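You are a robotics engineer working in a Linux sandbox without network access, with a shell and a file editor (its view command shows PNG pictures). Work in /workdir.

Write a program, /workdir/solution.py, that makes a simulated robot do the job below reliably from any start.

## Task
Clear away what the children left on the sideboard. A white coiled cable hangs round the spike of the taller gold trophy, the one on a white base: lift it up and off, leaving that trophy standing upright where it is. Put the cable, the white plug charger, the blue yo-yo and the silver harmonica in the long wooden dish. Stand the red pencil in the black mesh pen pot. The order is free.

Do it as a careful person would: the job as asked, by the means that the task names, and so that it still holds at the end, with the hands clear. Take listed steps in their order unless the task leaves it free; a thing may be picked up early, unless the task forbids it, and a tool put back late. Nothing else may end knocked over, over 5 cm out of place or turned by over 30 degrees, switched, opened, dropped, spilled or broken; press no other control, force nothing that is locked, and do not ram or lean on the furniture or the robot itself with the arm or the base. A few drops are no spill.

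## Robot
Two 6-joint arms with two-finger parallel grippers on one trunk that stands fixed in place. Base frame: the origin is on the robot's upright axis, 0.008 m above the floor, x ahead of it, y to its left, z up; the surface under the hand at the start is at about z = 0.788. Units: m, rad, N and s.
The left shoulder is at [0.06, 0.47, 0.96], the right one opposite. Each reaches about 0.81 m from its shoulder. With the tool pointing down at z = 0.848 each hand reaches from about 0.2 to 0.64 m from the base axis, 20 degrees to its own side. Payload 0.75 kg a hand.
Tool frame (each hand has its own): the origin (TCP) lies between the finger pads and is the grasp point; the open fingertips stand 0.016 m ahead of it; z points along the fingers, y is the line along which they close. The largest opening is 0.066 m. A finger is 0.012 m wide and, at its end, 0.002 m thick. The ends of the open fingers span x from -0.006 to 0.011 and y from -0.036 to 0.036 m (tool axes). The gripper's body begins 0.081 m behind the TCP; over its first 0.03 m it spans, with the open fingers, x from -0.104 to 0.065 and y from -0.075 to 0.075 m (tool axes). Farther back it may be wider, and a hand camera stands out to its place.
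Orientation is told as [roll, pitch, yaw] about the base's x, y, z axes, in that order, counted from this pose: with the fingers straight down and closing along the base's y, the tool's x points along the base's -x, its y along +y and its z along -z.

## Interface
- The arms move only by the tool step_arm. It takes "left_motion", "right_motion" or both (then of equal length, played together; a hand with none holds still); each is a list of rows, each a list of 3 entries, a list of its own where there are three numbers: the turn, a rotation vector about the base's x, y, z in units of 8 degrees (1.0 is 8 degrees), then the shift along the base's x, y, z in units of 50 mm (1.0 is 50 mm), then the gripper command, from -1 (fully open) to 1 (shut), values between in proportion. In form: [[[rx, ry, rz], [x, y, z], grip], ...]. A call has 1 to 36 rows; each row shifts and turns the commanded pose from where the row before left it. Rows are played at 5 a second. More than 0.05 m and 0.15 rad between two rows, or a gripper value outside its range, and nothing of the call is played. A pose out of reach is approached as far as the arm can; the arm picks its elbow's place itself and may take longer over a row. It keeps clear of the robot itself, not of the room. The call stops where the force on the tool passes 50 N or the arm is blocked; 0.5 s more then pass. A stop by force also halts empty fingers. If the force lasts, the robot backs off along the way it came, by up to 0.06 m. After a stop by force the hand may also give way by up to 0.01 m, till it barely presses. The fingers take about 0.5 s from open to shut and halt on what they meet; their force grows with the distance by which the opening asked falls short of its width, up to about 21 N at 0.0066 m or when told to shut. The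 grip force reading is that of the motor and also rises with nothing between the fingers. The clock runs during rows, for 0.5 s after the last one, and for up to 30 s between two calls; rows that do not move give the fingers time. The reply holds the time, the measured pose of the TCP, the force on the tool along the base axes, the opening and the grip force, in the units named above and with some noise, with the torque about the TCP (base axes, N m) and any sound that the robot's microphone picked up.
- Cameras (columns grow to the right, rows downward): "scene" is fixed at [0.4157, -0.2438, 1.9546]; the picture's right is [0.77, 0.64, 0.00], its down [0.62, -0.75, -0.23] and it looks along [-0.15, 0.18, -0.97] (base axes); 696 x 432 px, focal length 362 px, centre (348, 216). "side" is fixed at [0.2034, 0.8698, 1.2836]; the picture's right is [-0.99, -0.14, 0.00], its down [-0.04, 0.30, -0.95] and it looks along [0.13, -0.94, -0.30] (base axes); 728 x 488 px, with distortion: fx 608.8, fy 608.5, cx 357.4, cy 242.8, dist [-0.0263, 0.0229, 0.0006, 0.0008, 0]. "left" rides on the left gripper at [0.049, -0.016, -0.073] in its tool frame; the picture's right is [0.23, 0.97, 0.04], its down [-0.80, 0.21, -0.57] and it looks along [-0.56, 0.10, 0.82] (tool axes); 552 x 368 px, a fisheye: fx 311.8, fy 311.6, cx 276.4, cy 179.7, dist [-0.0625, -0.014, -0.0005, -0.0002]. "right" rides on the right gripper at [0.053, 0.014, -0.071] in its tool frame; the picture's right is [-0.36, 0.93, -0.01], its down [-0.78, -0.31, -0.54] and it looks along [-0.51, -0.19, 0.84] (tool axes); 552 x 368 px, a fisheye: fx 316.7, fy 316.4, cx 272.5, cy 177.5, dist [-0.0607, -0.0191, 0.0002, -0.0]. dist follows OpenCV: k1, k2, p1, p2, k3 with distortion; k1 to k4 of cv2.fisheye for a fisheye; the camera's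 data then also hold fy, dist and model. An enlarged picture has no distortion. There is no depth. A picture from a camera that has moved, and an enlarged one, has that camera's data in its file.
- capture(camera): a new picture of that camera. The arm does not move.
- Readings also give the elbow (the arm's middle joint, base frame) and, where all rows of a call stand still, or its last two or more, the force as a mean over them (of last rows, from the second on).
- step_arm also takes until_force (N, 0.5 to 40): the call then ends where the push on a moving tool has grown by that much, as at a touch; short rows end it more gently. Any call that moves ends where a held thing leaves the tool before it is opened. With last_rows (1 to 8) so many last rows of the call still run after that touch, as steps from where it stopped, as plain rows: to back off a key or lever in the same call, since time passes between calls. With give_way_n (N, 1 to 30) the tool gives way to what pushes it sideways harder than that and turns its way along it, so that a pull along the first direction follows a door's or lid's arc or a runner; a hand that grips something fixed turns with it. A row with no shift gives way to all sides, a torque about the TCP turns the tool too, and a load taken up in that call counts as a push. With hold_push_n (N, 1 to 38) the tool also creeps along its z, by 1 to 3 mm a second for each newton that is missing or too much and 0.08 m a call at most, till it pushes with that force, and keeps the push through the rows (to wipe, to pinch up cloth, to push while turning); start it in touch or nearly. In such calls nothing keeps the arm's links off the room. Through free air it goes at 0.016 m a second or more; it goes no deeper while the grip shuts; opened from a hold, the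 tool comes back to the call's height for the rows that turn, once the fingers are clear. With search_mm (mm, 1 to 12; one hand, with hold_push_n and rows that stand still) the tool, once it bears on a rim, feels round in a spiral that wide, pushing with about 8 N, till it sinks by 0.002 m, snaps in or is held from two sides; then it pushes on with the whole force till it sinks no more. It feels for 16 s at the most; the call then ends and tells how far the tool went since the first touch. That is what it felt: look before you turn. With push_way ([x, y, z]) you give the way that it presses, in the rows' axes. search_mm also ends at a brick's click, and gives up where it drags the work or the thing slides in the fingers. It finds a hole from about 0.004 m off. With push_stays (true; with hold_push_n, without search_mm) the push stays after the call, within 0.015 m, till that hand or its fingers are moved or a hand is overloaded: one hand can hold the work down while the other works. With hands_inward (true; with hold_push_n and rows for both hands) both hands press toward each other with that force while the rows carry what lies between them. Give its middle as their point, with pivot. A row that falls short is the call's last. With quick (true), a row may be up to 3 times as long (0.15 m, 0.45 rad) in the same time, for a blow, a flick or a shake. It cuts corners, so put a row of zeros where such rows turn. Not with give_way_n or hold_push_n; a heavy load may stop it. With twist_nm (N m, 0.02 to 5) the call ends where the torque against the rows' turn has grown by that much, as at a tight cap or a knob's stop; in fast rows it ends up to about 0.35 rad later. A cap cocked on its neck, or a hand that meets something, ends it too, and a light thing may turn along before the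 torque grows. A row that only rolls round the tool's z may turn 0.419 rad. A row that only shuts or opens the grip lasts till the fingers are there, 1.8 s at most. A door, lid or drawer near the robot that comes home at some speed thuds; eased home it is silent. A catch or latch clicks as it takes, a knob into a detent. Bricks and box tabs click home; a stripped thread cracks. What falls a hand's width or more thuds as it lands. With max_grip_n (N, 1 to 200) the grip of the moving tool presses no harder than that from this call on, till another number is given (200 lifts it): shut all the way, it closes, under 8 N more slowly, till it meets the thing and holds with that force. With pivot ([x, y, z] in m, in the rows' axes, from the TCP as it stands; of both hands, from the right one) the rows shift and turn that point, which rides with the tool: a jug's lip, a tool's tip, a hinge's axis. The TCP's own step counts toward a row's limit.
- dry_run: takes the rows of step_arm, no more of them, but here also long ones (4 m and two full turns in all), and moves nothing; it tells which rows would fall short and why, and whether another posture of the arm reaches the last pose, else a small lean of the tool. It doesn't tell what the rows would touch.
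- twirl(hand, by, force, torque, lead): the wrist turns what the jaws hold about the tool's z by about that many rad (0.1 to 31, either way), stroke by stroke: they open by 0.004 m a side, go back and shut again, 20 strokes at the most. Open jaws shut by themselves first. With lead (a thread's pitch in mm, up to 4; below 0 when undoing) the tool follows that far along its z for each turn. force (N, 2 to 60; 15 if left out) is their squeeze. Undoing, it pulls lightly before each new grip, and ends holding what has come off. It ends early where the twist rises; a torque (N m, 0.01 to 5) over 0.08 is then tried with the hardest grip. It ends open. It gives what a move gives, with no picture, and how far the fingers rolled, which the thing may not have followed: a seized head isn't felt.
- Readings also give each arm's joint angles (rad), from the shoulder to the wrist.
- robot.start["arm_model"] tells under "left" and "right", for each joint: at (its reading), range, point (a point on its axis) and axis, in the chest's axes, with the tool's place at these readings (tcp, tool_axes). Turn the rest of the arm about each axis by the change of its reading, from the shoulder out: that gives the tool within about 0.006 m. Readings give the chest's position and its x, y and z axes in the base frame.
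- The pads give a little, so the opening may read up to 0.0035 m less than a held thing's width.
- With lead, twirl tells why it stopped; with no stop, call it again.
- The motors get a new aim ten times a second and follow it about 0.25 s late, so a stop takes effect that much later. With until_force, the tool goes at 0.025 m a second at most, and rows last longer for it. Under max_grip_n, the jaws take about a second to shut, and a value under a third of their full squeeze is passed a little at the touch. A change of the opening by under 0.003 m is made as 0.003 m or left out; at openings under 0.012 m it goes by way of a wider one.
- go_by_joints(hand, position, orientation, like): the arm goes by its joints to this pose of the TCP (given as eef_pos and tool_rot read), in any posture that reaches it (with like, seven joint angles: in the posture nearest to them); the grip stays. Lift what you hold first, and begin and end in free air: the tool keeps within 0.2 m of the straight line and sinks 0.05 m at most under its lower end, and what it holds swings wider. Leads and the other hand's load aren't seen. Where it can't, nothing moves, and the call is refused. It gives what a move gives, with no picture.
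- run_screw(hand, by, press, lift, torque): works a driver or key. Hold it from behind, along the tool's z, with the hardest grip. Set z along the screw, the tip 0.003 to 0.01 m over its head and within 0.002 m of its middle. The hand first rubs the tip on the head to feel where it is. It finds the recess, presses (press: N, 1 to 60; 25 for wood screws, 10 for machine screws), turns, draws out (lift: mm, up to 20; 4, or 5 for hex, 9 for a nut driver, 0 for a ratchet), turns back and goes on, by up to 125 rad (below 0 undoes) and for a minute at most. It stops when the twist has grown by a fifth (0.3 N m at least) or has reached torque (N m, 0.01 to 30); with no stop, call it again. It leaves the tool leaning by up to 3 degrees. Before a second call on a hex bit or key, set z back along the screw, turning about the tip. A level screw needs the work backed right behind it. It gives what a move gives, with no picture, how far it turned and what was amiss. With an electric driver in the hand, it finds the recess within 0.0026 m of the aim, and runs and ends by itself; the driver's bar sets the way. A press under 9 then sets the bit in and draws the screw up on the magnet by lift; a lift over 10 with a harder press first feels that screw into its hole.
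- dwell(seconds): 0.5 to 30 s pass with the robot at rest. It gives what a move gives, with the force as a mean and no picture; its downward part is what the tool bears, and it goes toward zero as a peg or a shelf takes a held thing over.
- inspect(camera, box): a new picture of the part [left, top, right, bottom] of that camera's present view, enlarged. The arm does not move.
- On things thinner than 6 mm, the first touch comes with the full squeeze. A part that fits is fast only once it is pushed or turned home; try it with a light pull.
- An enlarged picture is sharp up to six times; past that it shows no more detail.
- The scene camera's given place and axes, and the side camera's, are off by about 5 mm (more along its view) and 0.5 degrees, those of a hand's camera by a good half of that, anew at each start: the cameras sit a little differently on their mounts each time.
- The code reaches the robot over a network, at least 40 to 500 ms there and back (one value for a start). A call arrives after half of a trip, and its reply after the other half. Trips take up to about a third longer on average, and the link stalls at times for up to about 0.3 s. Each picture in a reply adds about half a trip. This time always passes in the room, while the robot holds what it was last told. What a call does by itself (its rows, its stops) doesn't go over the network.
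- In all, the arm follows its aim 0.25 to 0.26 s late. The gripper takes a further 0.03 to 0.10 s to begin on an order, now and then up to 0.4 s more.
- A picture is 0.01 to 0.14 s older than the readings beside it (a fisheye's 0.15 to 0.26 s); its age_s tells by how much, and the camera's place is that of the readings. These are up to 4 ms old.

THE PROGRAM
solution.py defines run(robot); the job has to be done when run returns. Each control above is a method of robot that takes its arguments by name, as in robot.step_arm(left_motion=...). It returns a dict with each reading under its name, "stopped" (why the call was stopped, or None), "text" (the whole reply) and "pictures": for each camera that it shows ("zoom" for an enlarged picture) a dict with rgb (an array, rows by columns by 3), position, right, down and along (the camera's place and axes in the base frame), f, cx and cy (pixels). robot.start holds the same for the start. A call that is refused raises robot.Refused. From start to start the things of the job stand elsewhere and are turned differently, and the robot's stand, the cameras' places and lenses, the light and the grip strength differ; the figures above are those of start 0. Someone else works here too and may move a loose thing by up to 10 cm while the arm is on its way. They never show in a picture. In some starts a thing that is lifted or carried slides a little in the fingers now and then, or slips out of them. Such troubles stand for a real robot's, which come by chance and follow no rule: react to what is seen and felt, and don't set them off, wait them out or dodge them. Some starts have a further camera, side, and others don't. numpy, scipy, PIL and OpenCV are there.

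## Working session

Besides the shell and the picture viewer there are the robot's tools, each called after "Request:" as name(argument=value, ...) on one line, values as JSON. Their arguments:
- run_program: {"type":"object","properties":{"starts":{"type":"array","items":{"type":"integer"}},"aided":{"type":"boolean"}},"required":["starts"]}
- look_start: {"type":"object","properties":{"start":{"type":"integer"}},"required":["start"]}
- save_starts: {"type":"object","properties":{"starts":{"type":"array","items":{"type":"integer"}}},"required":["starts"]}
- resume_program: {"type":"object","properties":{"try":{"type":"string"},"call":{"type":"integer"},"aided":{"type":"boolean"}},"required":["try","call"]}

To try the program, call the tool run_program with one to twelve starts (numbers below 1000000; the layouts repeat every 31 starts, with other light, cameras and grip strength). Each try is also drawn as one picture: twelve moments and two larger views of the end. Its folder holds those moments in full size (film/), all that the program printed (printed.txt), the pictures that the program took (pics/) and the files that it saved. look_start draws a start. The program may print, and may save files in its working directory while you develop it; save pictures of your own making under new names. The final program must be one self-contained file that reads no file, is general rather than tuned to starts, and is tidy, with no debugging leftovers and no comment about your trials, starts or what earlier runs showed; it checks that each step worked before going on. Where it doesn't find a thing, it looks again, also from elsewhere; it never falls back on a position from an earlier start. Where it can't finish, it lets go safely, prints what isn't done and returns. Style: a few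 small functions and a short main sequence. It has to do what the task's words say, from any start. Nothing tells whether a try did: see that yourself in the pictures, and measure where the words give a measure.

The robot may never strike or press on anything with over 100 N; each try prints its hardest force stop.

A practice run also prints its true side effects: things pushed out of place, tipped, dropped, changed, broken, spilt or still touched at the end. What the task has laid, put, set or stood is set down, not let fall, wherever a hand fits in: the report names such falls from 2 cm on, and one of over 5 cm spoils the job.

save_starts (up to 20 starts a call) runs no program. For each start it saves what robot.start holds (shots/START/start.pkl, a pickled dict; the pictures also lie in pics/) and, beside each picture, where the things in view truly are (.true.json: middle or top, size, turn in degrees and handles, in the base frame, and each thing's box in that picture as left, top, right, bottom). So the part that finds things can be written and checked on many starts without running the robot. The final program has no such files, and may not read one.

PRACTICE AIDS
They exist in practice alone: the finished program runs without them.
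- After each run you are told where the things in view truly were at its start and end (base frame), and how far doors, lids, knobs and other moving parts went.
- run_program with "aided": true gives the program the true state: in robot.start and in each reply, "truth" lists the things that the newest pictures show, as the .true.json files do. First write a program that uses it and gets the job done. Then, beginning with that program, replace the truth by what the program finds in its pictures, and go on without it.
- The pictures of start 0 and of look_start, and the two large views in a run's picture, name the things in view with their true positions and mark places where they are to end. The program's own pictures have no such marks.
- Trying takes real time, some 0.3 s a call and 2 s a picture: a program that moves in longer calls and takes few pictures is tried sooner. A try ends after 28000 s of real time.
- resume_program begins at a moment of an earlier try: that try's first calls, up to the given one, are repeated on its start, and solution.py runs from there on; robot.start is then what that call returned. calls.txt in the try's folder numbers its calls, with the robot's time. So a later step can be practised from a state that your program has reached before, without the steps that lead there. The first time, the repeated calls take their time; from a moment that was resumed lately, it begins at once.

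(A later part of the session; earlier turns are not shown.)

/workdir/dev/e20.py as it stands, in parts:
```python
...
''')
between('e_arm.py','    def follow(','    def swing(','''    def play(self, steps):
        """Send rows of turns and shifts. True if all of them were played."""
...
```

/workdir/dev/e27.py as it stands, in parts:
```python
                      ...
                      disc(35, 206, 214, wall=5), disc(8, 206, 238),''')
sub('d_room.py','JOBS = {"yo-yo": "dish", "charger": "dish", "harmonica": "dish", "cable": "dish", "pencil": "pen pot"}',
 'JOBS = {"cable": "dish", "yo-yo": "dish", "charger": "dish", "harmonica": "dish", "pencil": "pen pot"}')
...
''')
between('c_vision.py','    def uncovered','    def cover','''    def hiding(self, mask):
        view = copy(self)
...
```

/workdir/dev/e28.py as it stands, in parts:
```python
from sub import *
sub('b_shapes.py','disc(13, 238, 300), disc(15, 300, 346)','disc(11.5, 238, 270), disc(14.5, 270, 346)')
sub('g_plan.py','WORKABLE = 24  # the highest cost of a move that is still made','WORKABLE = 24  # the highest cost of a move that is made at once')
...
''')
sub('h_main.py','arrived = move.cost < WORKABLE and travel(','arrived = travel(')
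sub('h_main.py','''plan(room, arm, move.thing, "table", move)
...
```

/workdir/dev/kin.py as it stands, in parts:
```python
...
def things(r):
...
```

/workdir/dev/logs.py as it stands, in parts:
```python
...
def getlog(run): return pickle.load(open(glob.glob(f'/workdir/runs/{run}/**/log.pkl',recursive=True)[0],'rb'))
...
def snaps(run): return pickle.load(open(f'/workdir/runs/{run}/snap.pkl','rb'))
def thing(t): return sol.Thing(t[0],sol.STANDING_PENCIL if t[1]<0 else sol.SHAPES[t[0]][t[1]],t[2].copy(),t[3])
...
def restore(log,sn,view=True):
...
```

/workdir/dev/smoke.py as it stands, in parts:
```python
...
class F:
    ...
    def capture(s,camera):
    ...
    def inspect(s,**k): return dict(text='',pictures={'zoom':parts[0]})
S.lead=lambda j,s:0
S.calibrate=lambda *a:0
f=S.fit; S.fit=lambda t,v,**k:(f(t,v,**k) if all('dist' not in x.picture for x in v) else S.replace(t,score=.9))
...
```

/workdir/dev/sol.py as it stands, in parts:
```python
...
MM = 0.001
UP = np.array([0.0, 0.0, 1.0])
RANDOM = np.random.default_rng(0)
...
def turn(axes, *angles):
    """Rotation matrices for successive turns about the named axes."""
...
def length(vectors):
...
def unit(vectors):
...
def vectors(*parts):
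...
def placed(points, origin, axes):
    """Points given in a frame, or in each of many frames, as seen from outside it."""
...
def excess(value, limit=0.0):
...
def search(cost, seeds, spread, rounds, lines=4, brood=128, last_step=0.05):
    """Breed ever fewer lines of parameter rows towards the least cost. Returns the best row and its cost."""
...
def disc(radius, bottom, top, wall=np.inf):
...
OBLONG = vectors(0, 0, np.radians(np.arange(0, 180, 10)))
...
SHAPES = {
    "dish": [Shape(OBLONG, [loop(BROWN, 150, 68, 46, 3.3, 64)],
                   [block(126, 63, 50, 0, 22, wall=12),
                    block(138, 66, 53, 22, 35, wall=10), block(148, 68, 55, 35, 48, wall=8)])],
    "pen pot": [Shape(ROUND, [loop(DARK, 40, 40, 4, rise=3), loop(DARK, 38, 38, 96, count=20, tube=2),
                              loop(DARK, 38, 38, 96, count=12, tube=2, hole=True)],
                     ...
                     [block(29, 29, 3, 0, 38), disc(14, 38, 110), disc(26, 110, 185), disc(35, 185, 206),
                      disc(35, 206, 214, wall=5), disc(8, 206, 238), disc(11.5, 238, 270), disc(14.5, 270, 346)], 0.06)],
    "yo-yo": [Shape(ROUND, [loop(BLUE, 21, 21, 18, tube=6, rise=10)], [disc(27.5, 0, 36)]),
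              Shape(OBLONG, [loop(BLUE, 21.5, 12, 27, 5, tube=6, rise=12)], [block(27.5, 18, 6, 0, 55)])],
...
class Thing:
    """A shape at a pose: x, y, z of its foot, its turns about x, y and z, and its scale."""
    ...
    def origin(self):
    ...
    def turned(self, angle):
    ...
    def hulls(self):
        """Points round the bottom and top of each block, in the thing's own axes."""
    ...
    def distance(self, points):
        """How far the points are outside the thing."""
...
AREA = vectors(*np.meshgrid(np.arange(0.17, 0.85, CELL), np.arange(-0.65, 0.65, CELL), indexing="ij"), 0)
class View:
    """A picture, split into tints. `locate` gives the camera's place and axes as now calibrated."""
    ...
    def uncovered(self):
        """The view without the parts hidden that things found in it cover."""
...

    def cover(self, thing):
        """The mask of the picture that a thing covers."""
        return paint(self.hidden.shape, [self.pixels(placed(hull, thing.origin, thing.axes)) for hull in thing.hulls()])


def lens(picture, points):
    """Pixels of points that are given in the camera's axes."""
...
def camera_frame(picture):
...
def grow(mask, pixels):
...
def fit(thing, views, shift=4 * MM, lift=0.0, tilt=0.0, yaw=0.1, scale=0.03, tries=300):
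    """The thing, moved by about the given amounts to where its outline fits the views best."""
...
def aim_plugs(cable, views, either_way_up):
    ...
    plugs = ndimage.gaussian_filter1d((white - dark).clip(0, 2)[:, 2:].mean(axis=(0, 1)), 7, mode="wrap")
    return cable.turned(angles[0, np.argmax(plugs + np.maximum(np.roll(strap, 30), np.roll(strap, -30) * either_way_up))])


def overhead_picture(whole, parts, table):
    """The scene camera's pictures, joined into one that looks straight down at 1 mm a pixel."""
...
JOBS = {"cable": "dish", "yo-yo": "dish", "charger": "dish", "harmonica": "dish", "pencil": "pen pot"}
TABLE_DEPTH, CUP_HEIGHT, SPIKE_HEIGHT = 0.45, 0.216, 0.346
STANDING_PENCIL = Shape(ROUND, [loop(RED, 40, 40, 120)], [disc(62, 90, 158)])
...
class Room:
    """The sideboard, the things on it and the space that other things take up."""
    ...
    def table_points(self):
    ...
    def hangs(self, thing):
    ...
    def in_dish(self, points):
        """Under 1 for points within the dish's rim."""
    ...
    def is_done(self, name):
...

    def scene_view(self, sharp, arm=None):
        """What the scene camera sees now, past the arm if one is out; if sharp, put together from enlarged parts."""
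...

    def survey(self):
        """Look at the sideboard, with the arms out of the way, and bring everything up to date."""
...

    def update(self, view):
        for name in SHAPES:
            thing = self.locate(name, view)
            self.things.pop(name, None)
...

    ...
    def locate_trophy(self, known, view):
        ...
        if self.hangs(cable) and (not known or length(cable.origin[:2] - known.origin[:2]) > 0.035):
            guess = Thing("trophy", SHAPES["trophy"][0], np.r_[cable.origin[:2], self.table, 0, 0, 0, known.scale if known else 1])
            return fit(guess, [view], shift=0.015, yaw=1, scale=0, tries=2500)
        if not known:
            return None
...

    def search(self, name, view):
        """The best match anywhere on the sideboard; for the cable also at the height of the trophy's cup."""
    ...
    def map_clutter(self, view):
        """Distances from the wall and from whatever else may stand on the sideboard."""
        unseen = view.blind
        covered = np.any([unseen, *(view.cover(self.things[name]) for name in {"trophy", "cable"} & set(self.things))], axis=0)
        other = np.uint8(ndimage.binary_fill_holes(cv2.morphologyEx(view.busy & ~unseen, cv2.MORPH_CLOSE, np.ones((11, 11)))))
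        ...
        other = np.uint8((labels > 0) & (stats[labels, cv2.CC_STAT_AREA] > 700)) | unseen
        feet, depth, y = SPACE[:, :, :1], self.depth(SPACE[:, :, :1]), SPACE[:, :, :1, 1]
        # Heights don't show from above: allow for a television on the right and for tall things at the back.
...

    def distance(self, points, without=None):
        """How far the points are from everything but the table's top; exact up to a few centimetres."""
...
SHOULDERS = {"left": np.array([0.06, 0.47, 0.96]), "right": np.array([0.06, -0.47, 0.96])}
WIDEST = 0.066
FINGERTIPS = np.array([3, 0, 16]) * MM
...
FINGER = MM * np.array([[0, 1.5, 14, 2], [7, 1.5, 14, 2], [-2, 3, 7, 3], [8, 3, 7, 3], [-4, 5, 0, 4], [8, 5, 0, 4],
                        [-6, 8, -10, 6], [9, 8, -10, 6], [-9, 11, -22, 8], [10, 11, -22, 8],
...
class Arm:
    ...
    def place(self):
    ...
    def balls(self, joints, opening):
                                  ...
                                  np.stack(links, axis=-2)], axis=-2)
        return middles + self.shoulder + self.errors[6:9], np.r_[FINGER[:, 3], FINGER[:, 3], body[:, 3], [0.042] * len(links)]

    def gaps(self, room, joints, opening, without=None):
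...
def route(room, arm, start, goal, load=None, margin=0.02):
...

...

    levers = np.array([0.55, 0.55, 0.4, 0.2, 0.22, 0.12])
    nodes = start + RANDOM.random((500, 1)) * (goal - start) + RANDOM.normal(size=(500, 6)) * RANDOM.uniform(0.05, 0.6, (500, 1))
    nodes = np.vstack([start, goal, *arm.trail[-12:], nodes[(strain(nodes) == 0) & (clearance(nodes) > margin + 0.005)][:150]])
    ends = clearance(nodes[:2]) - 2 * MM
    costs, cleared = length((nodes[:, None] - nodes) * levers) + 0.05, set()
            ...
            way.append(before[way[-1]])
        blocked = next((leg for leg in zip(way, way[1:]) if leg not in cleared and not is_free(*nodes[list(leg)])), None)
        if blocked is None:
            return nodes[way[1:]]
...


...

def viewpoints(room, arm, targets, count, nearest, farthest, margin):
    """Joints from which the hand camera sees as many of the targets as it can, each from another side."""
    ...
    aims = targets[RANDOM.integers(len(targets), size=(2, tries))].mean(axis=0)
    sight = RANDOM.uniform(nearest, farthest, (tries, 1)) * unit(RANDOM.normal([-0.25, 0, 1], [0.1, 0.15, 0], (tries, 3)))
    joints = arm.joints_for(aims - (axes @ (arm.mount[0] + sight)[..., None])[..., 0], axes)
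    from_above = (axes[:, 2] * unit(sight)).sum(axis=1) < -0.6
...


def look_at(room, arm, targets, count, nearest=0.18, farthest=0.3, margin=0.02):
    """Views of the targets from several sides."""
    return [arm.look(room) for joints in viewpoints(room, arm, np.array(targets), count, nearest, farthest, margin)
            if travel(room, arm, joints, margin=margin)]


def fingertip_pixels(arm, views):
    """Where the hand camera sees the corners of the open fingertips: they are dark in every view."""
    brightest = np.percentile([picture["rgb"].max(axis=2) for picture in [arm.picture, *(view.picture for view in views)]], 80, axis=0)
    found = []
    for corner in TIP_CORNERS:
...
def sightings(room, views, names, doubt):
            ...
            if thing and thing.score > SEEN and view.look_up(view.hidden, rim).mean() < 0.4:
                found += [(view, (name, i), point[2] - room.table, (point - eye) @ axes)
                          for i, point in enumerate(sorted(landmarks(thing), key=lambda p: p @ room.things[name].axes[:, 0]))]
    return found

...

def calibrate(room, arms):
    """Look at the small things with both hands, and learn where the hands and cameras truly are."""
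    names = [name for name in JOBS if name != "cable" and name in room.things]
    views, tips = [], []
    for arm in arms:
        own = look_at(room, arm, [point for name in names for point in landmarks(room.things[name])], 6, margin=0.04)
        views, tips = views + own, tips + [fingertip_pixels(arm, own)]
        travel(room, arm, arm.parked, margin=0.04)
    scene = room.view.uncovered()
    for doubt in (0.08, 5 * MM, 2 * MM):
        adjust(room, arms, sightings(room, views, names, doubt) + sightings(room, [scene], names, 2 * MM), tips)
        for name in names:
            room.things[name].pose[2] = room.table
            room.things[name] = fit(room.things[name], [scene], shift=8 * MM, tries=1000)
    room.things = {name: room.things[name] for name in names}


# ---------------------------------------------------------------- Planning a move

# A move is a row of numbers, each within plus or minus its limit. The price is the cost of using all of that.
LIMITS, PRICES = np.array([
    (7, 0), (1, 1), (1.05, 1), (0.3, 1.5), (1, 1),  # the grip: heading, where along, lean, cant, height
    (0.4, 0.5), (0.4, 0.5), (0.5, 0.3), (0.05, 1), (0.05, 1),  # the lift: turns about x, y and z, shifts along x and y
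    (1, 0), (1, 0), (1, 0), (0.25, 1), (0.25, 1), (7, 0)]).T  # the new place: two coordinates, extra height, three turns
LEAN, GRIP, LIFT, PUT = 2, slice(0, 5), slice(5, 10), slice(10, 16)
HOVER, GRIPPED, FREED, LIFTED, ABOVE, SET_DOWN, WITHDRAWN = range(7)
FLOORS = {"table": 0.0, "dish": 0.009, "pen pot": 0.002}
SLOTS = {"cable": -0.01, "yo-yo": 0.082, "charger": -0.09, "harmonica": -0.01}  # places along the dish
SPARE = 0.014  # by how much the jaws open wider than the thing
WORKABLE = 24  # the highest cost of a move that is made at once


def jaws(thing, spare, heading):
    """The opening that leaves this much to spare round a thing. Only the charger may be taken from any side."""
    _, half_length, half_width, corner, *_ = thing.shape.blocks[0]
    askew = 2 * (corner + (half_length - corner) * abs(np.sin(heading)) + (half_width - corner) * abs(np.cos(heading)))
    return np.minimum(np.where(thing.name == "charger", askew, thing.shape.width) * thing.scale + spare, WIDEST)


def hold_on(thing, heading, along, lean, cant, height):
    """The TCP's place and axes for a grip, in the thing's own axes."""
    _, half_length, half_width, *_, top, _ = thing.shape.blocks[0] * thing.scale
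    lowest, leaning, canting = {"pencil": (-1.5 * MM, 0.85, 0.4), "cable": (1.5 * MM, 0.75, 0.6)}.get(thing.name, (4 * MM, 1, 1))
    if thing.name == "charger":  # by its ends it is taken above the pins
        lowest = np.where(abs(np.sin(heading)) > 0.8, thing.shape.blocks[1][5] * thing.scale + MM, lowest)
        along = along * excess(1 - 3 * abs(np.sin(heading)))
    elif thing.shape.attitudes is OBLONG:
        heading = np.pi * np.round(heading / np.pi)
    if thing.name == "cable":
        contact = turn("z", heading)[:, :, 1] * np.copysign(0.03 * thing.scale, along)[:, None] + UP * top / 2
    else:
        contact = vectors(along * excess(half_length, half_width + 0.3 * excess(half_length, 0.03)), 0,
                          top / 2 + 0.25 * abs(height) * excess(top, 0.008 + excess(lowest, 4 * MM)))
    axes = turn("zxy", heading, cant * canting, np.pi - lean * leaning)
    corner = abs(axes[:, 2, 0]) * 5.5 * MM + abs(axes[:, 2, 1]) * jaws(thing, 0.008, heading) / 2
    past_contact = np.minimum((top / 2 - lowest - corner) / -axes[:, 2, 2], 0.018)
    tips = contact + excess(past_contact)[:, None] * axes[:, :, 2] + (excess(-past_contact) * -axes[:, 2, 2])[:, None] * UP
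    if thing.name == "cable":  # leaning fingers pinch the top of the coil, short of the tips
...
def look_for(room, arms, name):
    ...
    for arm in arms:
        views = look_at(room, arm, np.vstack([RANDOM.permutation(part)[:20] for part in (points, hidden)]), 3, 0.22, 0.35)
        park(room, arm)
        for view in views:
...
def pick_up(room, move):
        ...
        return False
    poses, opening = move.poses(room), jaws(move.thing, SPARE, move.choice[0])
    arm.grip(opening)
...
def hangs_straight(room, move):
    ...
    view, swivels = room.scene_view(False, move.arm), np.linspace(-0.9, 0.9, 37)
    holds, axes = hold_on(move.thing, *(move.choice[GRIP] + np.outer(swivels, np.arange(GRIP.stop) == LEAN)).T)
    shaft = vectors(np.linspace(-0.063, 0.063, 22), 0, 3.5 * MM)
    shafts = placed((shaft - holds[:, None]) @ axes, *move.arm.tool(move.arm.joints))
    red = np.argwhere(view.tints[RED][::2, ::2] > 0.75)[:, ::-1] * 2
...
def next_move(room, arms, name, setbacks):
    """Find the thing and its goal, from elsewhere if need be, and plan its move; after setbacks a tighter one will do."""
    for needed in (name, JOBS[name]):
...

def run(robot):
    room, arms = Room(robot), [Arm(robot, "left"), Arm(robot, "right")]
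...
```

```bash
cd /workdir/dev && cp sol.py /tmp/sol_before_tidy.py && cat > e30.py <<'E'
from sub import *
sub('b_shapes.py','''disc(35, 206, 214, wall=5), disc(8, 206, 238), disc(11.5, 238, 270), disc(14.5, 270, 346)], 0.06)],''',
'''disc(35, 206, 214, wall=5), disc(8, 206, 238), disc(11.5, 238, 270), disc(14.5, 270, 346)],
                     0.06)],''')
sub('c_vision.py','''    return cable.turned(angles[0, np.argmax(plugs + np.maximum(np.roll(strap, 30), np.roll(strap, -30) * either_way_up))])
''','''    past_strap = np.maximum(np.roll(strap, 30), np.roll(strap, -30) * either_way_up)
    return cable.turned(angles[0, np.argmax(plugs + past_strap)])
''')
between('d_room.py','    def scene_view','    def survey','''    def enlargements(self, whole):
        """Enlarged parts of the scene camera's picture that between them show the sideboard."""
        size, (eye, axes) = np.array(whole["rgb"].shape[1::-1]), camera_frame(whole)
        wanted = lens(whole, (AREA[12:-24:8, 60:-20:8].reshape(-1, 3) + UP * self.table - eye) @ axes).clip(0, size - 1)
        low, span = wanted.min(axis=0), np.ptp(wanted, axis=0) + 1
        step = span / np.ceil(span / (size * whole["f"] / 1100))
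        tiles, counts = np.unique((wanted - low) // step, axis=0, return_counts=True)
        for tile in tiles[counts > 20]:
            box = np.r_[low + tile * step - 1, low + (tile + 1) * step + 1].clip(0, np.tile(size, 2))
            yield self.robot.inspect(camera="scene", box=box.tolist())["pictures"]["zoom"]

    def scene_view(self, sharp, arm=None):
        """What the scene camera sees now, past the arm if one is out; if sharp, put together from enlarged parts."""
        def locate():
            return eye + self.errors[:3], turn("xyz", *self.errors[3:6]) @ axes

        whole = self.robot.capture(camera="scene")["pictures"]["scene"]
        picture = overhead_picture(whole, list(self.enlargements(whole)) if sharp else [], self.table)
        (eye, axes), blind = camera_frame(picture), grow(picture["rgb"].max(axis=2) == 0, 5)
        for middle, radius in zip(*arm.balls(arm.joints, arm.width)) if arm else ():
            pixel, size = lens(picture, (middle - eye) @ axes), (radius + 0.012) * picture["f"] / (eye - middle)[2]
            cv2.circle(blind, pixel.astype(int), int(size), 1, -1)
        return View(picture, locate, blind, self.table_points())

''')
sub('d_room.py','''    def update(self, view):
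''','''    def update(self, view):
        """Find each thing in turn; what one covers can't be taken for a later one."""
''')
sub('d_room.py','''            guess = Thing("trophy", SHAPES["trophy"][0], np.r_[cable.origin[:2], self.table, 0, 0, 0, known.scale if known else 1])
            return fit(guess, [view], shift=0.015, yaw=1, scale=0, tries=2500)
''','''            pose = np.r_[cable.origin[:2], self.table, 0, 0, 0, known.scale if known else 1]
            return fit(Thing("trophy", SHAPES["trophy"][0], pose), [view], shift=0.015, yaw=1, scale=0, tries=2500)
''')
between('d_room.py','        unseen = view.blind\n','        feet, depth, y','''        other = view.unexplained() | view.blind
        tall = [view.cover(self.things[name]) for name in ("trophy", "cable") if name in self.things]
        covered = np.any([view.blind, *tall], axis=0)
''')
sub('c_vision.py','''    def cover(self, thing):
''','''    def unexplained(self):
        """The mask of larger patches that are neither bare table nor a thing that was found."""
        patches = cv2.morphologyEx(self.busy & ~self.blind, cv2.MORPH_CLOSE, np.ones((11, 11)))
        patches = cv2.morphologyEx(np.uint8(ndimage.binary_fill_holes(patches)), cv2.MORPH_OPEN, np.ones((7, 7)))
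        _, labels, stats, _ = cv2.connectedComponentsWithStats(patches)
        return np.uint8((labels > 0) & (stats[labels, cv2.CC_STAT_AREA] > 700))

    def cover(self, thing):
''')
sub('e_arm.py','''        return middles + self.shoulder + self.errors[6:9], np.r_[FINGER[:, 3], FINGER[:, 3], body[:, 3], [0.042] * len(links)]
''','''        radii = np.r_[FINGER[:, 3], FINGER[:, 3], body[:, 3], [0.042] * len(links)]
        return middles + self.shoulder + self.errors[6:9], radii
''')
between('e_arm.py','    nodes = start + RANDOM.random((500, 1))','    ends = clearance','''    scatter = RANDOM.normal(size=(500, 6)) * RANDOM.uniform(0.05, 0.6, (500, 1))
    nodes = start + RANDOM.random((500, 1)) * (goal - start) + scatter
    usable = (strain(nodes) == 0) & (clearance(nodes) > margin + 0.005)
    nodes = np.vstack([start, goal, *arm.trail[-12:], nodes[usable][:150]])
''')
sub('e_arm.py','''        blocked = next((leg for leg in zip(way, way[1:]) if leg not in cleared and not is_free(*nodes[list(leg)])), None)
''','''        untried = [leg for leg in zip(way, way[1:]) if leg not in cleared]
        blocked = next((leg for leg in untried if not is_free(*nodes[list(leg)])), None)
''')
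sub('f_calib.py','''    sight = RANDOM.uniform(nearest, farthest, (tries, 1)) * unit(RANDOM.normal([-0.25, 0, 1], [0.1, 0.15, 0], (tries, 3)))
''','''    sight = unit(RANDOM.normal([-0.25, 0, 1], [0.1, 0.15, 0], (tries, 3)))
    sight *= RANDOM.uniform(nearest, farthest, (tries, 1))
''')
sub('f_calib.py','''    brightest = np.percentile([picture["rgb"].max(axis=2) for picture in [arm.picture, *(view.picture for view in views)]], 80, axis=0)
''','''    pictures = [arm.picture] + [view.picture for view in views]
    brightest = np.percentile([picture["rgb"].max(axis=2) for picture in pictures], 80, axis=0)
''')
sub('f_calib.py','''                found += [(view, (name, i), point[2] - room.table, (point - eye) @ axes)
                          for i, point in enumerate(sorted(landmarks(thing), key=lambda p: p @ room.things[name].axes[:, 0]))]
''','''                marks = sorted(landmarks(thing), key=room.things[name].axes[:, 0].dot)
                found += [(view, (name, i), mark[2] - room.table, (mark - eye) @ axes) for i, mark in enumerate(marks)]
''')
between('f_calib.py','def calibrate',None,'''def calibrate(room, arms):
    """Look at the small things with both hands to learn where hands and cameras truly are. True if all views agree."""
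    room.survey()
    names = [name for name in JOBS if name != "cable" and name in room.things]
    if not names:
        return False
    scene, targets = room.view.uncovered(), np.vstack([landmarks(room.things[name]) for name in names])
    views, tips = [], []
    for arm in arms:
        views.append(look_at(room, arm, targets, 6, margin=0.04))
        tips.append(fingertip_pixels(arm, views[-1]))
        travel(room, arm, arm.parked, margin=0.04)
        park(room, arm)
    for doubt in (0.08, 5 * MM, 2 * MM):
        left, right = (sightings(room, own, names, doubt) for own in views)
        if min(len(left), len(right)) < 8:
            return False
        miss = adjust(room, arms, left + right + sightings(room, [scene], names, 2 * MM), tips)
        for name in names:
            room.things[name].pose[2] = room.table
        room.things = {name: fit(room.things[name], [scene], shift=8 * MM, tries=1000) for name in names}
    room.survey()
    return miss < 2.5 * MM


''')
sub('f_calib.py','viewpoints(room, arm, np.array(targets), count','viewpoints(room, arm, targets, count')
open('/workdir/src/g_plan.py','w').write('''# ---------------------------------------------------------------- Planning a move

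# A move is chosen as a row of numbers, each within plus or minus its limit. Its price is the cost of going that far.
LIMITS, PRICES = np.array([
    (7, 0), (1, 1), (1.05, 1), (0.3, 1.5), (1, 1),  # the grip: heading, where along, lean, cant, height
    (0.4, 0.5), (0.4, 0.5), (0.5, 0.3), (0.05, 1), (0.05, 1),  # the lift: three turns, shifts along x and y
    (1, 0), (1, 0), (1, 0), (0.25, 1), (0.25, 1), (7, 0),  # the new place: two coordinates, extra height, three turns
]).T
GRIP, LIFT, PUT = slice(0, 5), slice(5, 10), slice(10, 16)
HEADING, ALONG, LEAN, CANT, EXTRA_HEIGHT, YAW = 0, 1, 2, 3, 12, 15
HOVER, GRIPPED, FREED, LIFTED, ABOVE, SET_DOWN, WITHDRAWN = range(7)
FLOORS = {"table": 0.0, "dish": 0.009, "pen pot": 0.002}
SLOTS = {"cable": -0.01, "yo-yo": 0.08, "charger": -0.09, "harmonica": -0.01}  # places along the dish
THIN = {"pencil": (-1.5 * MM, 0.85, 0.4), "cable": (1.5 * MM, 0.75, 0.6)}  # the tips' height; shares of lean and cant
SPARE = 0.014  # by how much the jaws open wider than the thing
WORKABLE = 24  # the highest cost of a move that is made at once


def jaws(thing, spare, heading):
    """The opening that leaves this much to spare round a thing. Only the charger may be taken from any side."""
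    _, half_length, half_width, corner, *_ = thing.shape.blocks[0]
    askew = 2 * (corner + (half_length - corner) * abs(np.sin(heading)) + (half_width - corner) * abs(np.cos(heading)))
    return np.minimum(np.where(thing.name == "charger", askew, thing.shape.width) * thing.scale + spare, WIDEST)


def hold_on(thing, heading, along, lean, cant, height):
    """The TCP's place and axes for a grip, in the thing's own axes."""
    _, half_length, half_width, *_, top, _ = thing.shape.blocks[0] * thing.scale
    lowest, leaning, canting = THIN.get(thing.name, (4 * MM, 1, 1))
    if thing.name == "charger":  # by its ends it is taken above the pins
        lowest = np.where(abs(np.sin(heading)) > 0.8, thing.shape.blocks[1][5] * thing.scale + MM, lowest)
        along = along * excess(1 - 3 * abs(np.sin(heading)))
    elif thing.shape.attitudes is OBLONG:
        heading = np.pi * np.round(heading / np.pi)
    if thing.name == "cable":
        contact = turn("z", heading)[:, :, 1] * np.copysign(0.03 * thing.scale, along)[:, None] + UP * top / 2
    else:
        contact = vectors(along * excess(half_length, half_width + 0.3 * excess(half_length, 0.03)), 0,
                          top / 2 + 0.25 * abs(height) * excess(top, 0.008 + excess(lowest, 4 * MM)))
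    axes = turn("zxy", heading, cant * canting, np.pi - lean * leaning)
    ahead = axes[:, :, 2]
    corner = abs(axes[:, 2, 0]) * 5.5 * MM + abs(axes[:, 2, 1]) * jaws(thing, 0.008, heading) / 2
    depth = (top / 2 - lowest - corner)[:, None]  # how far below the contact the tips may go
    tips = contact + ahead * np.clip(depth / -ahead[:, 2:], 0, 0.018) + UP * excess(-depth)
    if thing.name == "cable":  # leaning fingers pinch the top of the coil, short of the tips
        tips += 7 * MM * ahead * [1, 1, 0]
    return tips - axes @ FINGERTIPS, axes


def lifted(room, thing, tilt_x, tilt_y, spin, x, y):
    """Two poses of the thing on its way up. The hanging cable is centred on the spike and raised past its tip."""
    if not room.hangs(thing):
        return [(thing.origin + vectors(x, y, z), turn("xyz", *share * np.array([tilt_x, tilt_y, spin])) @ thing.axes)
                for z, share in ((0.016, 0.15), (0.06, 0.7))]
    trophy = room.things["trophy"]
    over_tip = SPIKE_HEIGHT * trophy.scale + 0.022 + 0.035 * np.hypot(tilt_x, tilt_y)
    return [(trophy.origin + UP * (CUP_HEIGHT * trophy.scale + 0.025), turn("xyz", *thing.pose[3:6] * [0.6, 0.6, 1])),
            (trophy.origin + UP * over_tip[:, None], turn("xyz", tilt_x, tilt_y, thing.pose[5] + spin))]


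def laid(room, thing, goal, along, u, v, extra, tilt_x, tilt_y, yaw):
    """The thing's origin and axes when it is let go. In the pen pot the end that is held is up."""
    axes = turn("xyzy", tilt_x, tilt_y, yaw, np.copysign(np.pi / 2 * (goal == "pen pot"), -along))
    if goal == "table":
        y = 0.35 * v
        spot = vectors(room.edge[0] + room.edge[1] * y + 0.19 + 0.14 * u, y, room.table)
    else:
        reach = (0.11, 0.04) if goal == "dish" else (0.005, 0.005)
        spot = placed(vectors(u * reach[0], v * reach[1], 0), room.things[goal].origin, room.things[goal].axes)
    bottom = (axes[:, 2] @ np.vstack([*thing.hulls()]).T).min(axis=1)
    return spot + UP * (FLOORS[goal] + 3 * MM + 0.035 * excess(extra) - bottom)[:, None], axes


def waypoints(room, thing, goal, choices):
    """For each choice, the TCP's places and axes from HOVER to WITHDRAWN, and the thing's corners in tool axes."""
    hold, hold_axes = hold_on(thing, *choices[:, GRIP].T)
    before, after = (thing.origin, thing.axes), laid(room, thing, goal, choices[:, ALONG], *choices[:, PUT].T)
    above = after[0] + UP * {"table": 0.04, "dish": 0.06, "pen pot": 0.115}[goal], after[1]
    poses = [before, before, *lifted(room, thing, *choices[:, LIFT].T), above, after, after]
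    places = np.stack([origin + (axes @ hold[:, :, None])[:, :, 0] for origin, axes in poses], axis=1)
    tools = np.stack([axes @ hold_axes for _, axes in poses], axis=1)
    places[:, [HOVER, WITHDRAWN]] += 0.06 * unit(0.5 * UP - tools[..., 2][:, [HOVER, WITHDRAWN]])
    return places, tools, (np.vstack([*thing.hulls()]) - hold[:, None]) @ hold_axes


def grip_cost(thing, choices):
    """The cost of grips that tend to fail."""
    sine = np.sin(choices[:, HEADING])
    if thing.name == "cable":  # where the plugs leave the coil, a finger would land on their leads
        return 15 * excess(-sine * np.sign(choices[:, ALONG]), 0.6)
    if thing.name == "charger":  # held near its corners, or canted on its ends, it is squeezed out
        askew = np.interp(abs(sine), [0.1, 0.45, 0.6, 0.9, 0.985, 1], [0, 3, 40, 40, 5, 4])
        return askew + 220 * (sine * choices[:, CANT]) ** 2
    return 0


def dish_cost(room, thing, corners):
    """The cost of places in the dish for being off the thing's slot, crosswise or near the rim."""
    dish = room.things["dish"]
    slot = dish.origin + dish.axes[:, 0] * np.sign(dish.axes[1, 0]) * dish.scale * SLOTS[thing.name]
    if thing.name == "harmonica" and room.is_done("cable"):  # the floor is full, so it goes on top of the coil
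        slot = room.things["cable"].origin
    off_slot = length(((corners.min(axis=1) + corners.max(axis=1)) / 2 - slot)[:, :2])
    across = np.ptp(corners @ dish.axes[:, 1], axis=1)
    return 80 * off_slot + 300 * excess(across, 0.09) + 20 * excess(room.in_dish(corners).max(axis=1), 0.75)


def table_cost(room, thing, corners, yaw):
    """The cost of places on the sideboard for being near its edge, or unhandy for the right arm."""
    way = (corners.mean(axis=1) - SHOULDERS["right"])[:, :2]
    crosswise = np.sin(yaw - np.arctan2(way[:, 1], way[:, 0])) ** 2 * (thing.shape.attitudes is OBLONG)
    return 300 * excess(0.04 - room.depth(corners).min(axis=1)) + 25 * excess(length(way), 0.45) + 2 * crosswise


def awkwardness(room, arm, thing, goal, choices, first):
    """The cost of moves, from the given waypoint on, for being out of reach, for a poor grip and for a poor place."""
    places, tools, corners = waypoints(room, thing, goal, choices)
    joints = arm.joints_for(places, tools)
    jumps = excess(abs(np.diff(joints, axis=1)), 0.9).sum(axis=2) * (np.arange(WITHDRAWN) != LIFTED)
    used = abs(choices / LIMITS) * (np.arange(len(LIMITS)) >= (0 if first == HOVER else PUT.start))
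    cost = 1000 * np.hstack([strain(joints, 0.03)[:, first:], jumps[:, first:], excess(used, 1)]).sum(axis=1)
    cost += used ** 2 @ PRICES + grip_cost(thing, choices) * (first == HOVER)
    cost += (1 + tools[:, [HOVER, ABOVE], 2] @ arm.mount[1][:, 2]).sum(axis=1)  # the camera should look down
    cost += (excess(0.85 - joints[:, [GRIPPED, SET_DOWN], 2]) ** 2).sum(axis=1) / 0.09  # a straight arm is unsteady
    cost += (6 if thing.name == "harmonica" else 20) * excess(choices[:, EXTRA_HEIGHT])
    cost += 0.1 * abs(joints[:, ABOVE] - joints[:, LIFTED])[:, 3:].sum(axis=1)
    lying = placed(corners, places[:, SET_DOWN], tools[:, SET_DOWN])
    if goal == "dish":
        cost += dish_cost(room, thing, lying)
    if goal == "table":
        cost += table_cost(room, thing, lying, choices[:, YAW])
    return cost


def tightness(room, arm, thing, goal, choices, first):
    """The cost of moves, from the given waypoint on, for coming close to things."""
    places, tools, corners = waypoints(room, thing, goal, choices)
    stops = np.array([0, 0.5, 0.8, 1, 2, 2.4, 2.7, 3, 4, 4.4, 4.7, 5, 5.3, 6])  # at and between the waypoints
    spares = np.select([stops == HOVER, (stops > GRIPPED) & (stops < SET_DOWN)], [WIDEST, 0], SPARE)
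    joints = excess(1 - abs(stops[:, None] - np.arange(7))) @ arm.joints_for(places, tools)
    gaps = arm.gaps(room, joints, jaws(thing, spares, choices[:, [HEADING]]), thing.name)
    fingers, body = gaps[..., :2 * len(FINGER)].min(axis=-1), gaps[..., 2 * len(FINGER):].min(axis=-1)
    carrying = joints[:, (stops >= FREED) & (stops <= SET_DOWN)]
    load = room.distance(placed(corners[:, None], *arm.tool(carrying)), thing.name).min(axis=2)
    rising, sinking = (half.min(axis=1) for half in np.hsplit(load, 2))
    cost = 10 * excess(1 - sinking / MM) + 2 * np.exp(-excess(sinking) / (3 * MM))
    if first == HOVER and not room.hangs(thing):
        cost += 3 * excess(1 - rising / 0.012)
    if goal == "table":
        cost += 12 * excess(1 - load[:, -1] / 0.04) ** 2
    for part in [stops >= ABOVE] + [stops <= LIFTED] * (first == HOVER):
        for gap, least in ((fingers[:, part].min(axis=1) / MM, 1.5), (body[:, part].min(axis=1) / MM, 6)):
            cost += 3 * excess(least - gap) + 2 * np.exp(-excess(gap, least) / (2 * least))
    return cost


@dataclass
class Move:
    """How an arm is to take a thing and put it in or on the goal."""
    arm: Arm
    thing: Thing
    goal: str
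    choice: np.ndarray
    cost: float

    def poses(self, room):
        places, tools, _ = waypoints(room, self.thing, self.goal, self.choice[None])
        return list(zip(places[0], tools[0]))

    def load(self, room):
        return self.thing.name, waypoints(room, self.thing, self.goal, self.choice[None])[2][0]

    def result(self, room):
        """The thing as it will lie."""
        if self.goal == "pen pot":
            return Thing("pencil", STANDING_PENCIL, room.things["pen pot"].pose)
        (x, y, _), = laid(room, self.thing, self.goal, *self.choice[np.r_[ALONG, PUT], None])[0]
        pose = np.array([x, y, room.table + FLOORS[self.goal], 0, 0, self.choice[YAW], self.thing.scale])
        return replace(self.thing, pose=pose)


def plan(room, arm, thing, goal, held=None):
    """The best move that can be found. If the thing is already held by a move, its grip is kept."""
    def cost(choices):
        return sum(part(room, arm, thing, goal, choices, first) for part in (awkwardness, tightness))

    first = ABOVE if held else HOVER
    spread = np.array([0.5, 0.4, 0.3, 0.1, 0.4, 0.15, 0.15, 0.15, 0.012, 0.012, 0.25, 0.25, 0.2, 0.08, 0.08, 0.5])
    seeds = RANDOM.uniform(-1, 1, (24000, len(LIMITS))) * np.minimum(LIMITS, 6.3 * spread)
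    if held:
        seeds[:, :PUT.start], spread[:PUT.start] = held.choice[:PUT.start], 0
    awkward = excess(awkwardness(room, arm, thing, goal, seeds, first), 12)
    seeds, rounds = seeds[np.argsort(awkward)[:500]], 35 if awkward.min() < 500 else 1
    for _ in range(3):
        choice, least = search(cost, seeds, spread, rounds, 20, 160, 0.15)
        if not 9 < least < 100:  # good enough, or hopeless
            break
        seeds = np.vstack([choice, RANDOM.permutation(seeds)[::2]])
    return Move(arm, thing, goal, choice, least)


def best_move(room, arms, thing, held=None, limit=WORKABLE):
    """A move that takes a thing to its goal or else to where the right arm can go on. None if there is none."""
    def cheapest(goal):
        return min((plan(room, arm, thing, goal, held) for arm in arms), key=lambda move: move.cost)

    # The grip that takes the cable off the trophy is too flat for the dish, so it is laid aside and gripped anew.
    moves = [] if room.hangs(thing) else [cheapest(JOBS[thing.name])]
    detour = 6 if thing.origin[1] > 0 else 18
    if not moves or moves[0].cost > detour + 4:
        moves.append(cheapest("table"))
    return min((move for move in moves if move.cost < limit),
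               key=lambda move: move.cost + detour * (move.goal == "table"), default=None)


''')
sub('h_main.py','''        views = look_at(room, arm, np.vstack([RANDOM.permutation(part)[:20] for part in (points, hidden)]), 3, 0.22, 0.35)
''','''        targets = np.vstack([RANDOM.permutation(part)[:20] for part in (points, hidden)])
        views = look_at(room, arm, targets, 3, 0.22, 0.35)
''')
sub('h_main.py','move.choice[0]','move.choice[HEADING]')
sub('h_main.py','''    holds, axes = hold_on(''','''    grips, axes = hold_on(''')
sub('h_main.py','shaft - holds[:, None]','shaft - grips[:, None]')
sub('h_main.py','"""Find the thing and its goal, from elsewhere if need be, and plan its move; after setbacks a tighter one will do."""',
 '"""Find the thing and its goal, from elsewhere if need be, and plan a move: a tighter one after setbacks."""')
between('h_main.py','def run(robot)',None,'''def clear_away(room, arms):
    """Move one thing at a time and see where it lies afterwards. A thing that gives trouble waits for the others."""
    setbacks = dict.fromkeys(JOBS, 0.0)
    while waiting := [name for name in JOBS if not room.is_done(name) and setbacks[name] < 8]:
        name = min(waiting, key=lambda each: setbacks[each] // 3)
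        move = next_move(room, arms, name, setbacks[name])
        setbacks[name] += 0.3 if move and carry_out(room, arms, move) else 1
        for arm in arms:
            park(room, arm)
        room.survey()


def run(robot):
    room, arms = Room(robot), [Arm(robot, "left"), Arm(robot, "right")]
    for arm in arms:
        arm.fold()
    if any(calibrate(room, arms) for _ in range(3)):
        clear_away(room, arms)
    for name, goal in JOBS.items():
        if not room.is_done(name):
            print(f"Not done: the {name} is not in the {goal}.")
''')
E
python3 e30.py; ./build.sh dev; awk 'length>120{print FILENAME":"FNR": "length": "$0}' sol.py; wc -l sol.py
cat > t40.py <<'E'
from logs import *
sys.path.insert(0,'/tmp'); import sol_before_tidy as old
run='013_start93'; log=getlog(run); S=snaps(run); old.OBLONG=sol.OBLONG
for sn in S:
    if sn['tag']=='move':
        room,arms=restore(log,sn,False); side,th,goal,ch,cost=sn['move']; a=arms[side=='right']; t=thing(th); C=ch+np.random.normal(size=(50,16))*.02
        print(t.name,goal,[float(abs(f(room,a,t,goal,C,0)-g(room,a,t,goal,C,0)).max().round(4)) for f,g in((sol.awkwardness,old.awkwardness),(sol.tightness,old.tightness))])
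E
python3 t40.py; sed -i 's/S.calibrate=lambda \*a:0/S.calibrate=lambda r,a:r.survey() or 1/' smoke.py; timeout 500 python3 smoke.py | head -24
```

```text
1380 sol.py
cable table [0.0, 0.0]
cable dish [0.0, 0.0]
yo-yo dish [0.1486, 0.0]
yo-yo dish [0.1486, 0.0]
charger dish [0.0002, 0.0]
charger dish [0.0, 0.0]
harmonica dish [0.0, 0.0]
pencil pen pot [0.0, 0.0]
charger dish [0.0001, 0.0]
                          ~~~~~~~~~~~~~~~^^^^^^^^^^^^
  File "/workdir/solution.py", line 467, in scene_view
    whole = self.robot.capture(camera="scene")["pictures"]["scene"]
            ~~~~~~~~~~~~~~~~~~^^^^^^^^^^^^^^^^
  File "/workdir/solution.py", line 1403, in call
    r=getattr(s._r,name)(**kw); s.log.append((name,kw,s._pack(r))); _see(r)
  File "/workdir/dev/smoke.py", line 23, in capture
    if s.n>9: raise Exception('enough')
              ^^^^^^^^^^^^^^^^^^^^^^^^^
Exception: enough

l:cab>tab l:cab>tab l:cab>tab FAIL l:cab>tab FAIL l:cab>tab FAIL r:yo->dis
[11 0.0] SURVEY  |dish 0.89 5 0 |pen  0.55 7 1 |cabl 0.87 2 15 |trop 0.47 4 -4 |yo-y 0.91 5 -2 |penc 0.90 7 -1 |harm 0.92 5 -2 |char 0.86 6 -1
[11 0.0] route ('left', 1) cpu 0.0
[14 0.0] route ('left', 1) cpu 0.0
[17 0.0] route ('left', 2) cpu 0.1
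[21 0.0] study_trophy False cpu 0.4
[21 0.0] plan left cable table 11.1 cpu 10.0
[21 0.0] plan right cable table 4412.5 cpu 1.0
[21 0.0] MOVE left cable table 11.1 [4.06, -0.01, -1.05, 0.3, -0.04, -0.07, -0.01, -0.03, -0.0, 0.0, -0.42, 0.11, -0.02, -0.03, 0.19, 0.04]
[22 0.0]   grip 66.0 -> 66.0
[22 0.0] route ('left', 2) cpu 0.0
[27 0.0] still_there trophy True
[28 0.0]   grip 23.8 -> 23.8
```

```bash
cd /workdir; ls; ls dev src; cat dev/build.sh; wc -l src/*
```

```text
dev
pics
runs
shots
solution.py
src
start0
view
dev:
both.sh
build.sh
calib.py
calib2.py
camerr.py
camerr2.py
common.py
draw.py
e20.py
e21.py
e22.py
e23.py
e24.py
e25.py
e26.py
e27.py
e28.py
e29.py
e30.py
fails.py
fric.py
fric2.py
fric3.py
indish.py
kin.py
logs.py
mkrooms.py
mont.py
ortho.py
probe_grip.py
shape.py
smoke.py
sol.py
sub.py
summ.py
t1.py
t10.py
t11.py
t12.py
t13.py
t14.py
t2.py
t20.py
t21.py
t22.py
t23.py
t24.py
t25.py
t26.py
t27.py
t28.py
t29.py
t3.py
t30.py
t31.py
t32.py
t33.py
t34.py
t35.py
t36.py
t37.py
t38.py
t39.py
t4.py
t40.py
t5.py
t6.py
t7.py
t8.py
t9.py
timeline.py
tr.py
track.py
v20.py
v23.py
v24.py
v25.py
v26.py
v27.py
v28.py
v29.py
v30.py
vcable.py
vdish.py
vheld.py
vlift.py
vpen.py
why.py

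src:
a_head.py
b_shapes.py
c_vision.py
d_room.py
e_arm.py
f_calib.py
g_plan.py
h_main.py
z_dev.py
#!/bin/bash
cat /workdir/src/[a-y]_*.py > /workdir/dev/sol.py
if [ "$1" = dev ]; then cat /workdir/src/[a-z]_*.py > /workdir/solution.py; fi
if [ "$1" = final ]; then cp /workdir/dev/sol.py /workdir/solution.py; fi
   69 src/a_head.py
  131 src/b_shapes.py
  200 src/c_vision.py
  216 src/d_room.py
  252 src/e_arm.py
  132 src/f_calib.py
  215 src/g_plan.py
  165 src/h_main.py
   95 src/z_dev.py
 1475 total
```

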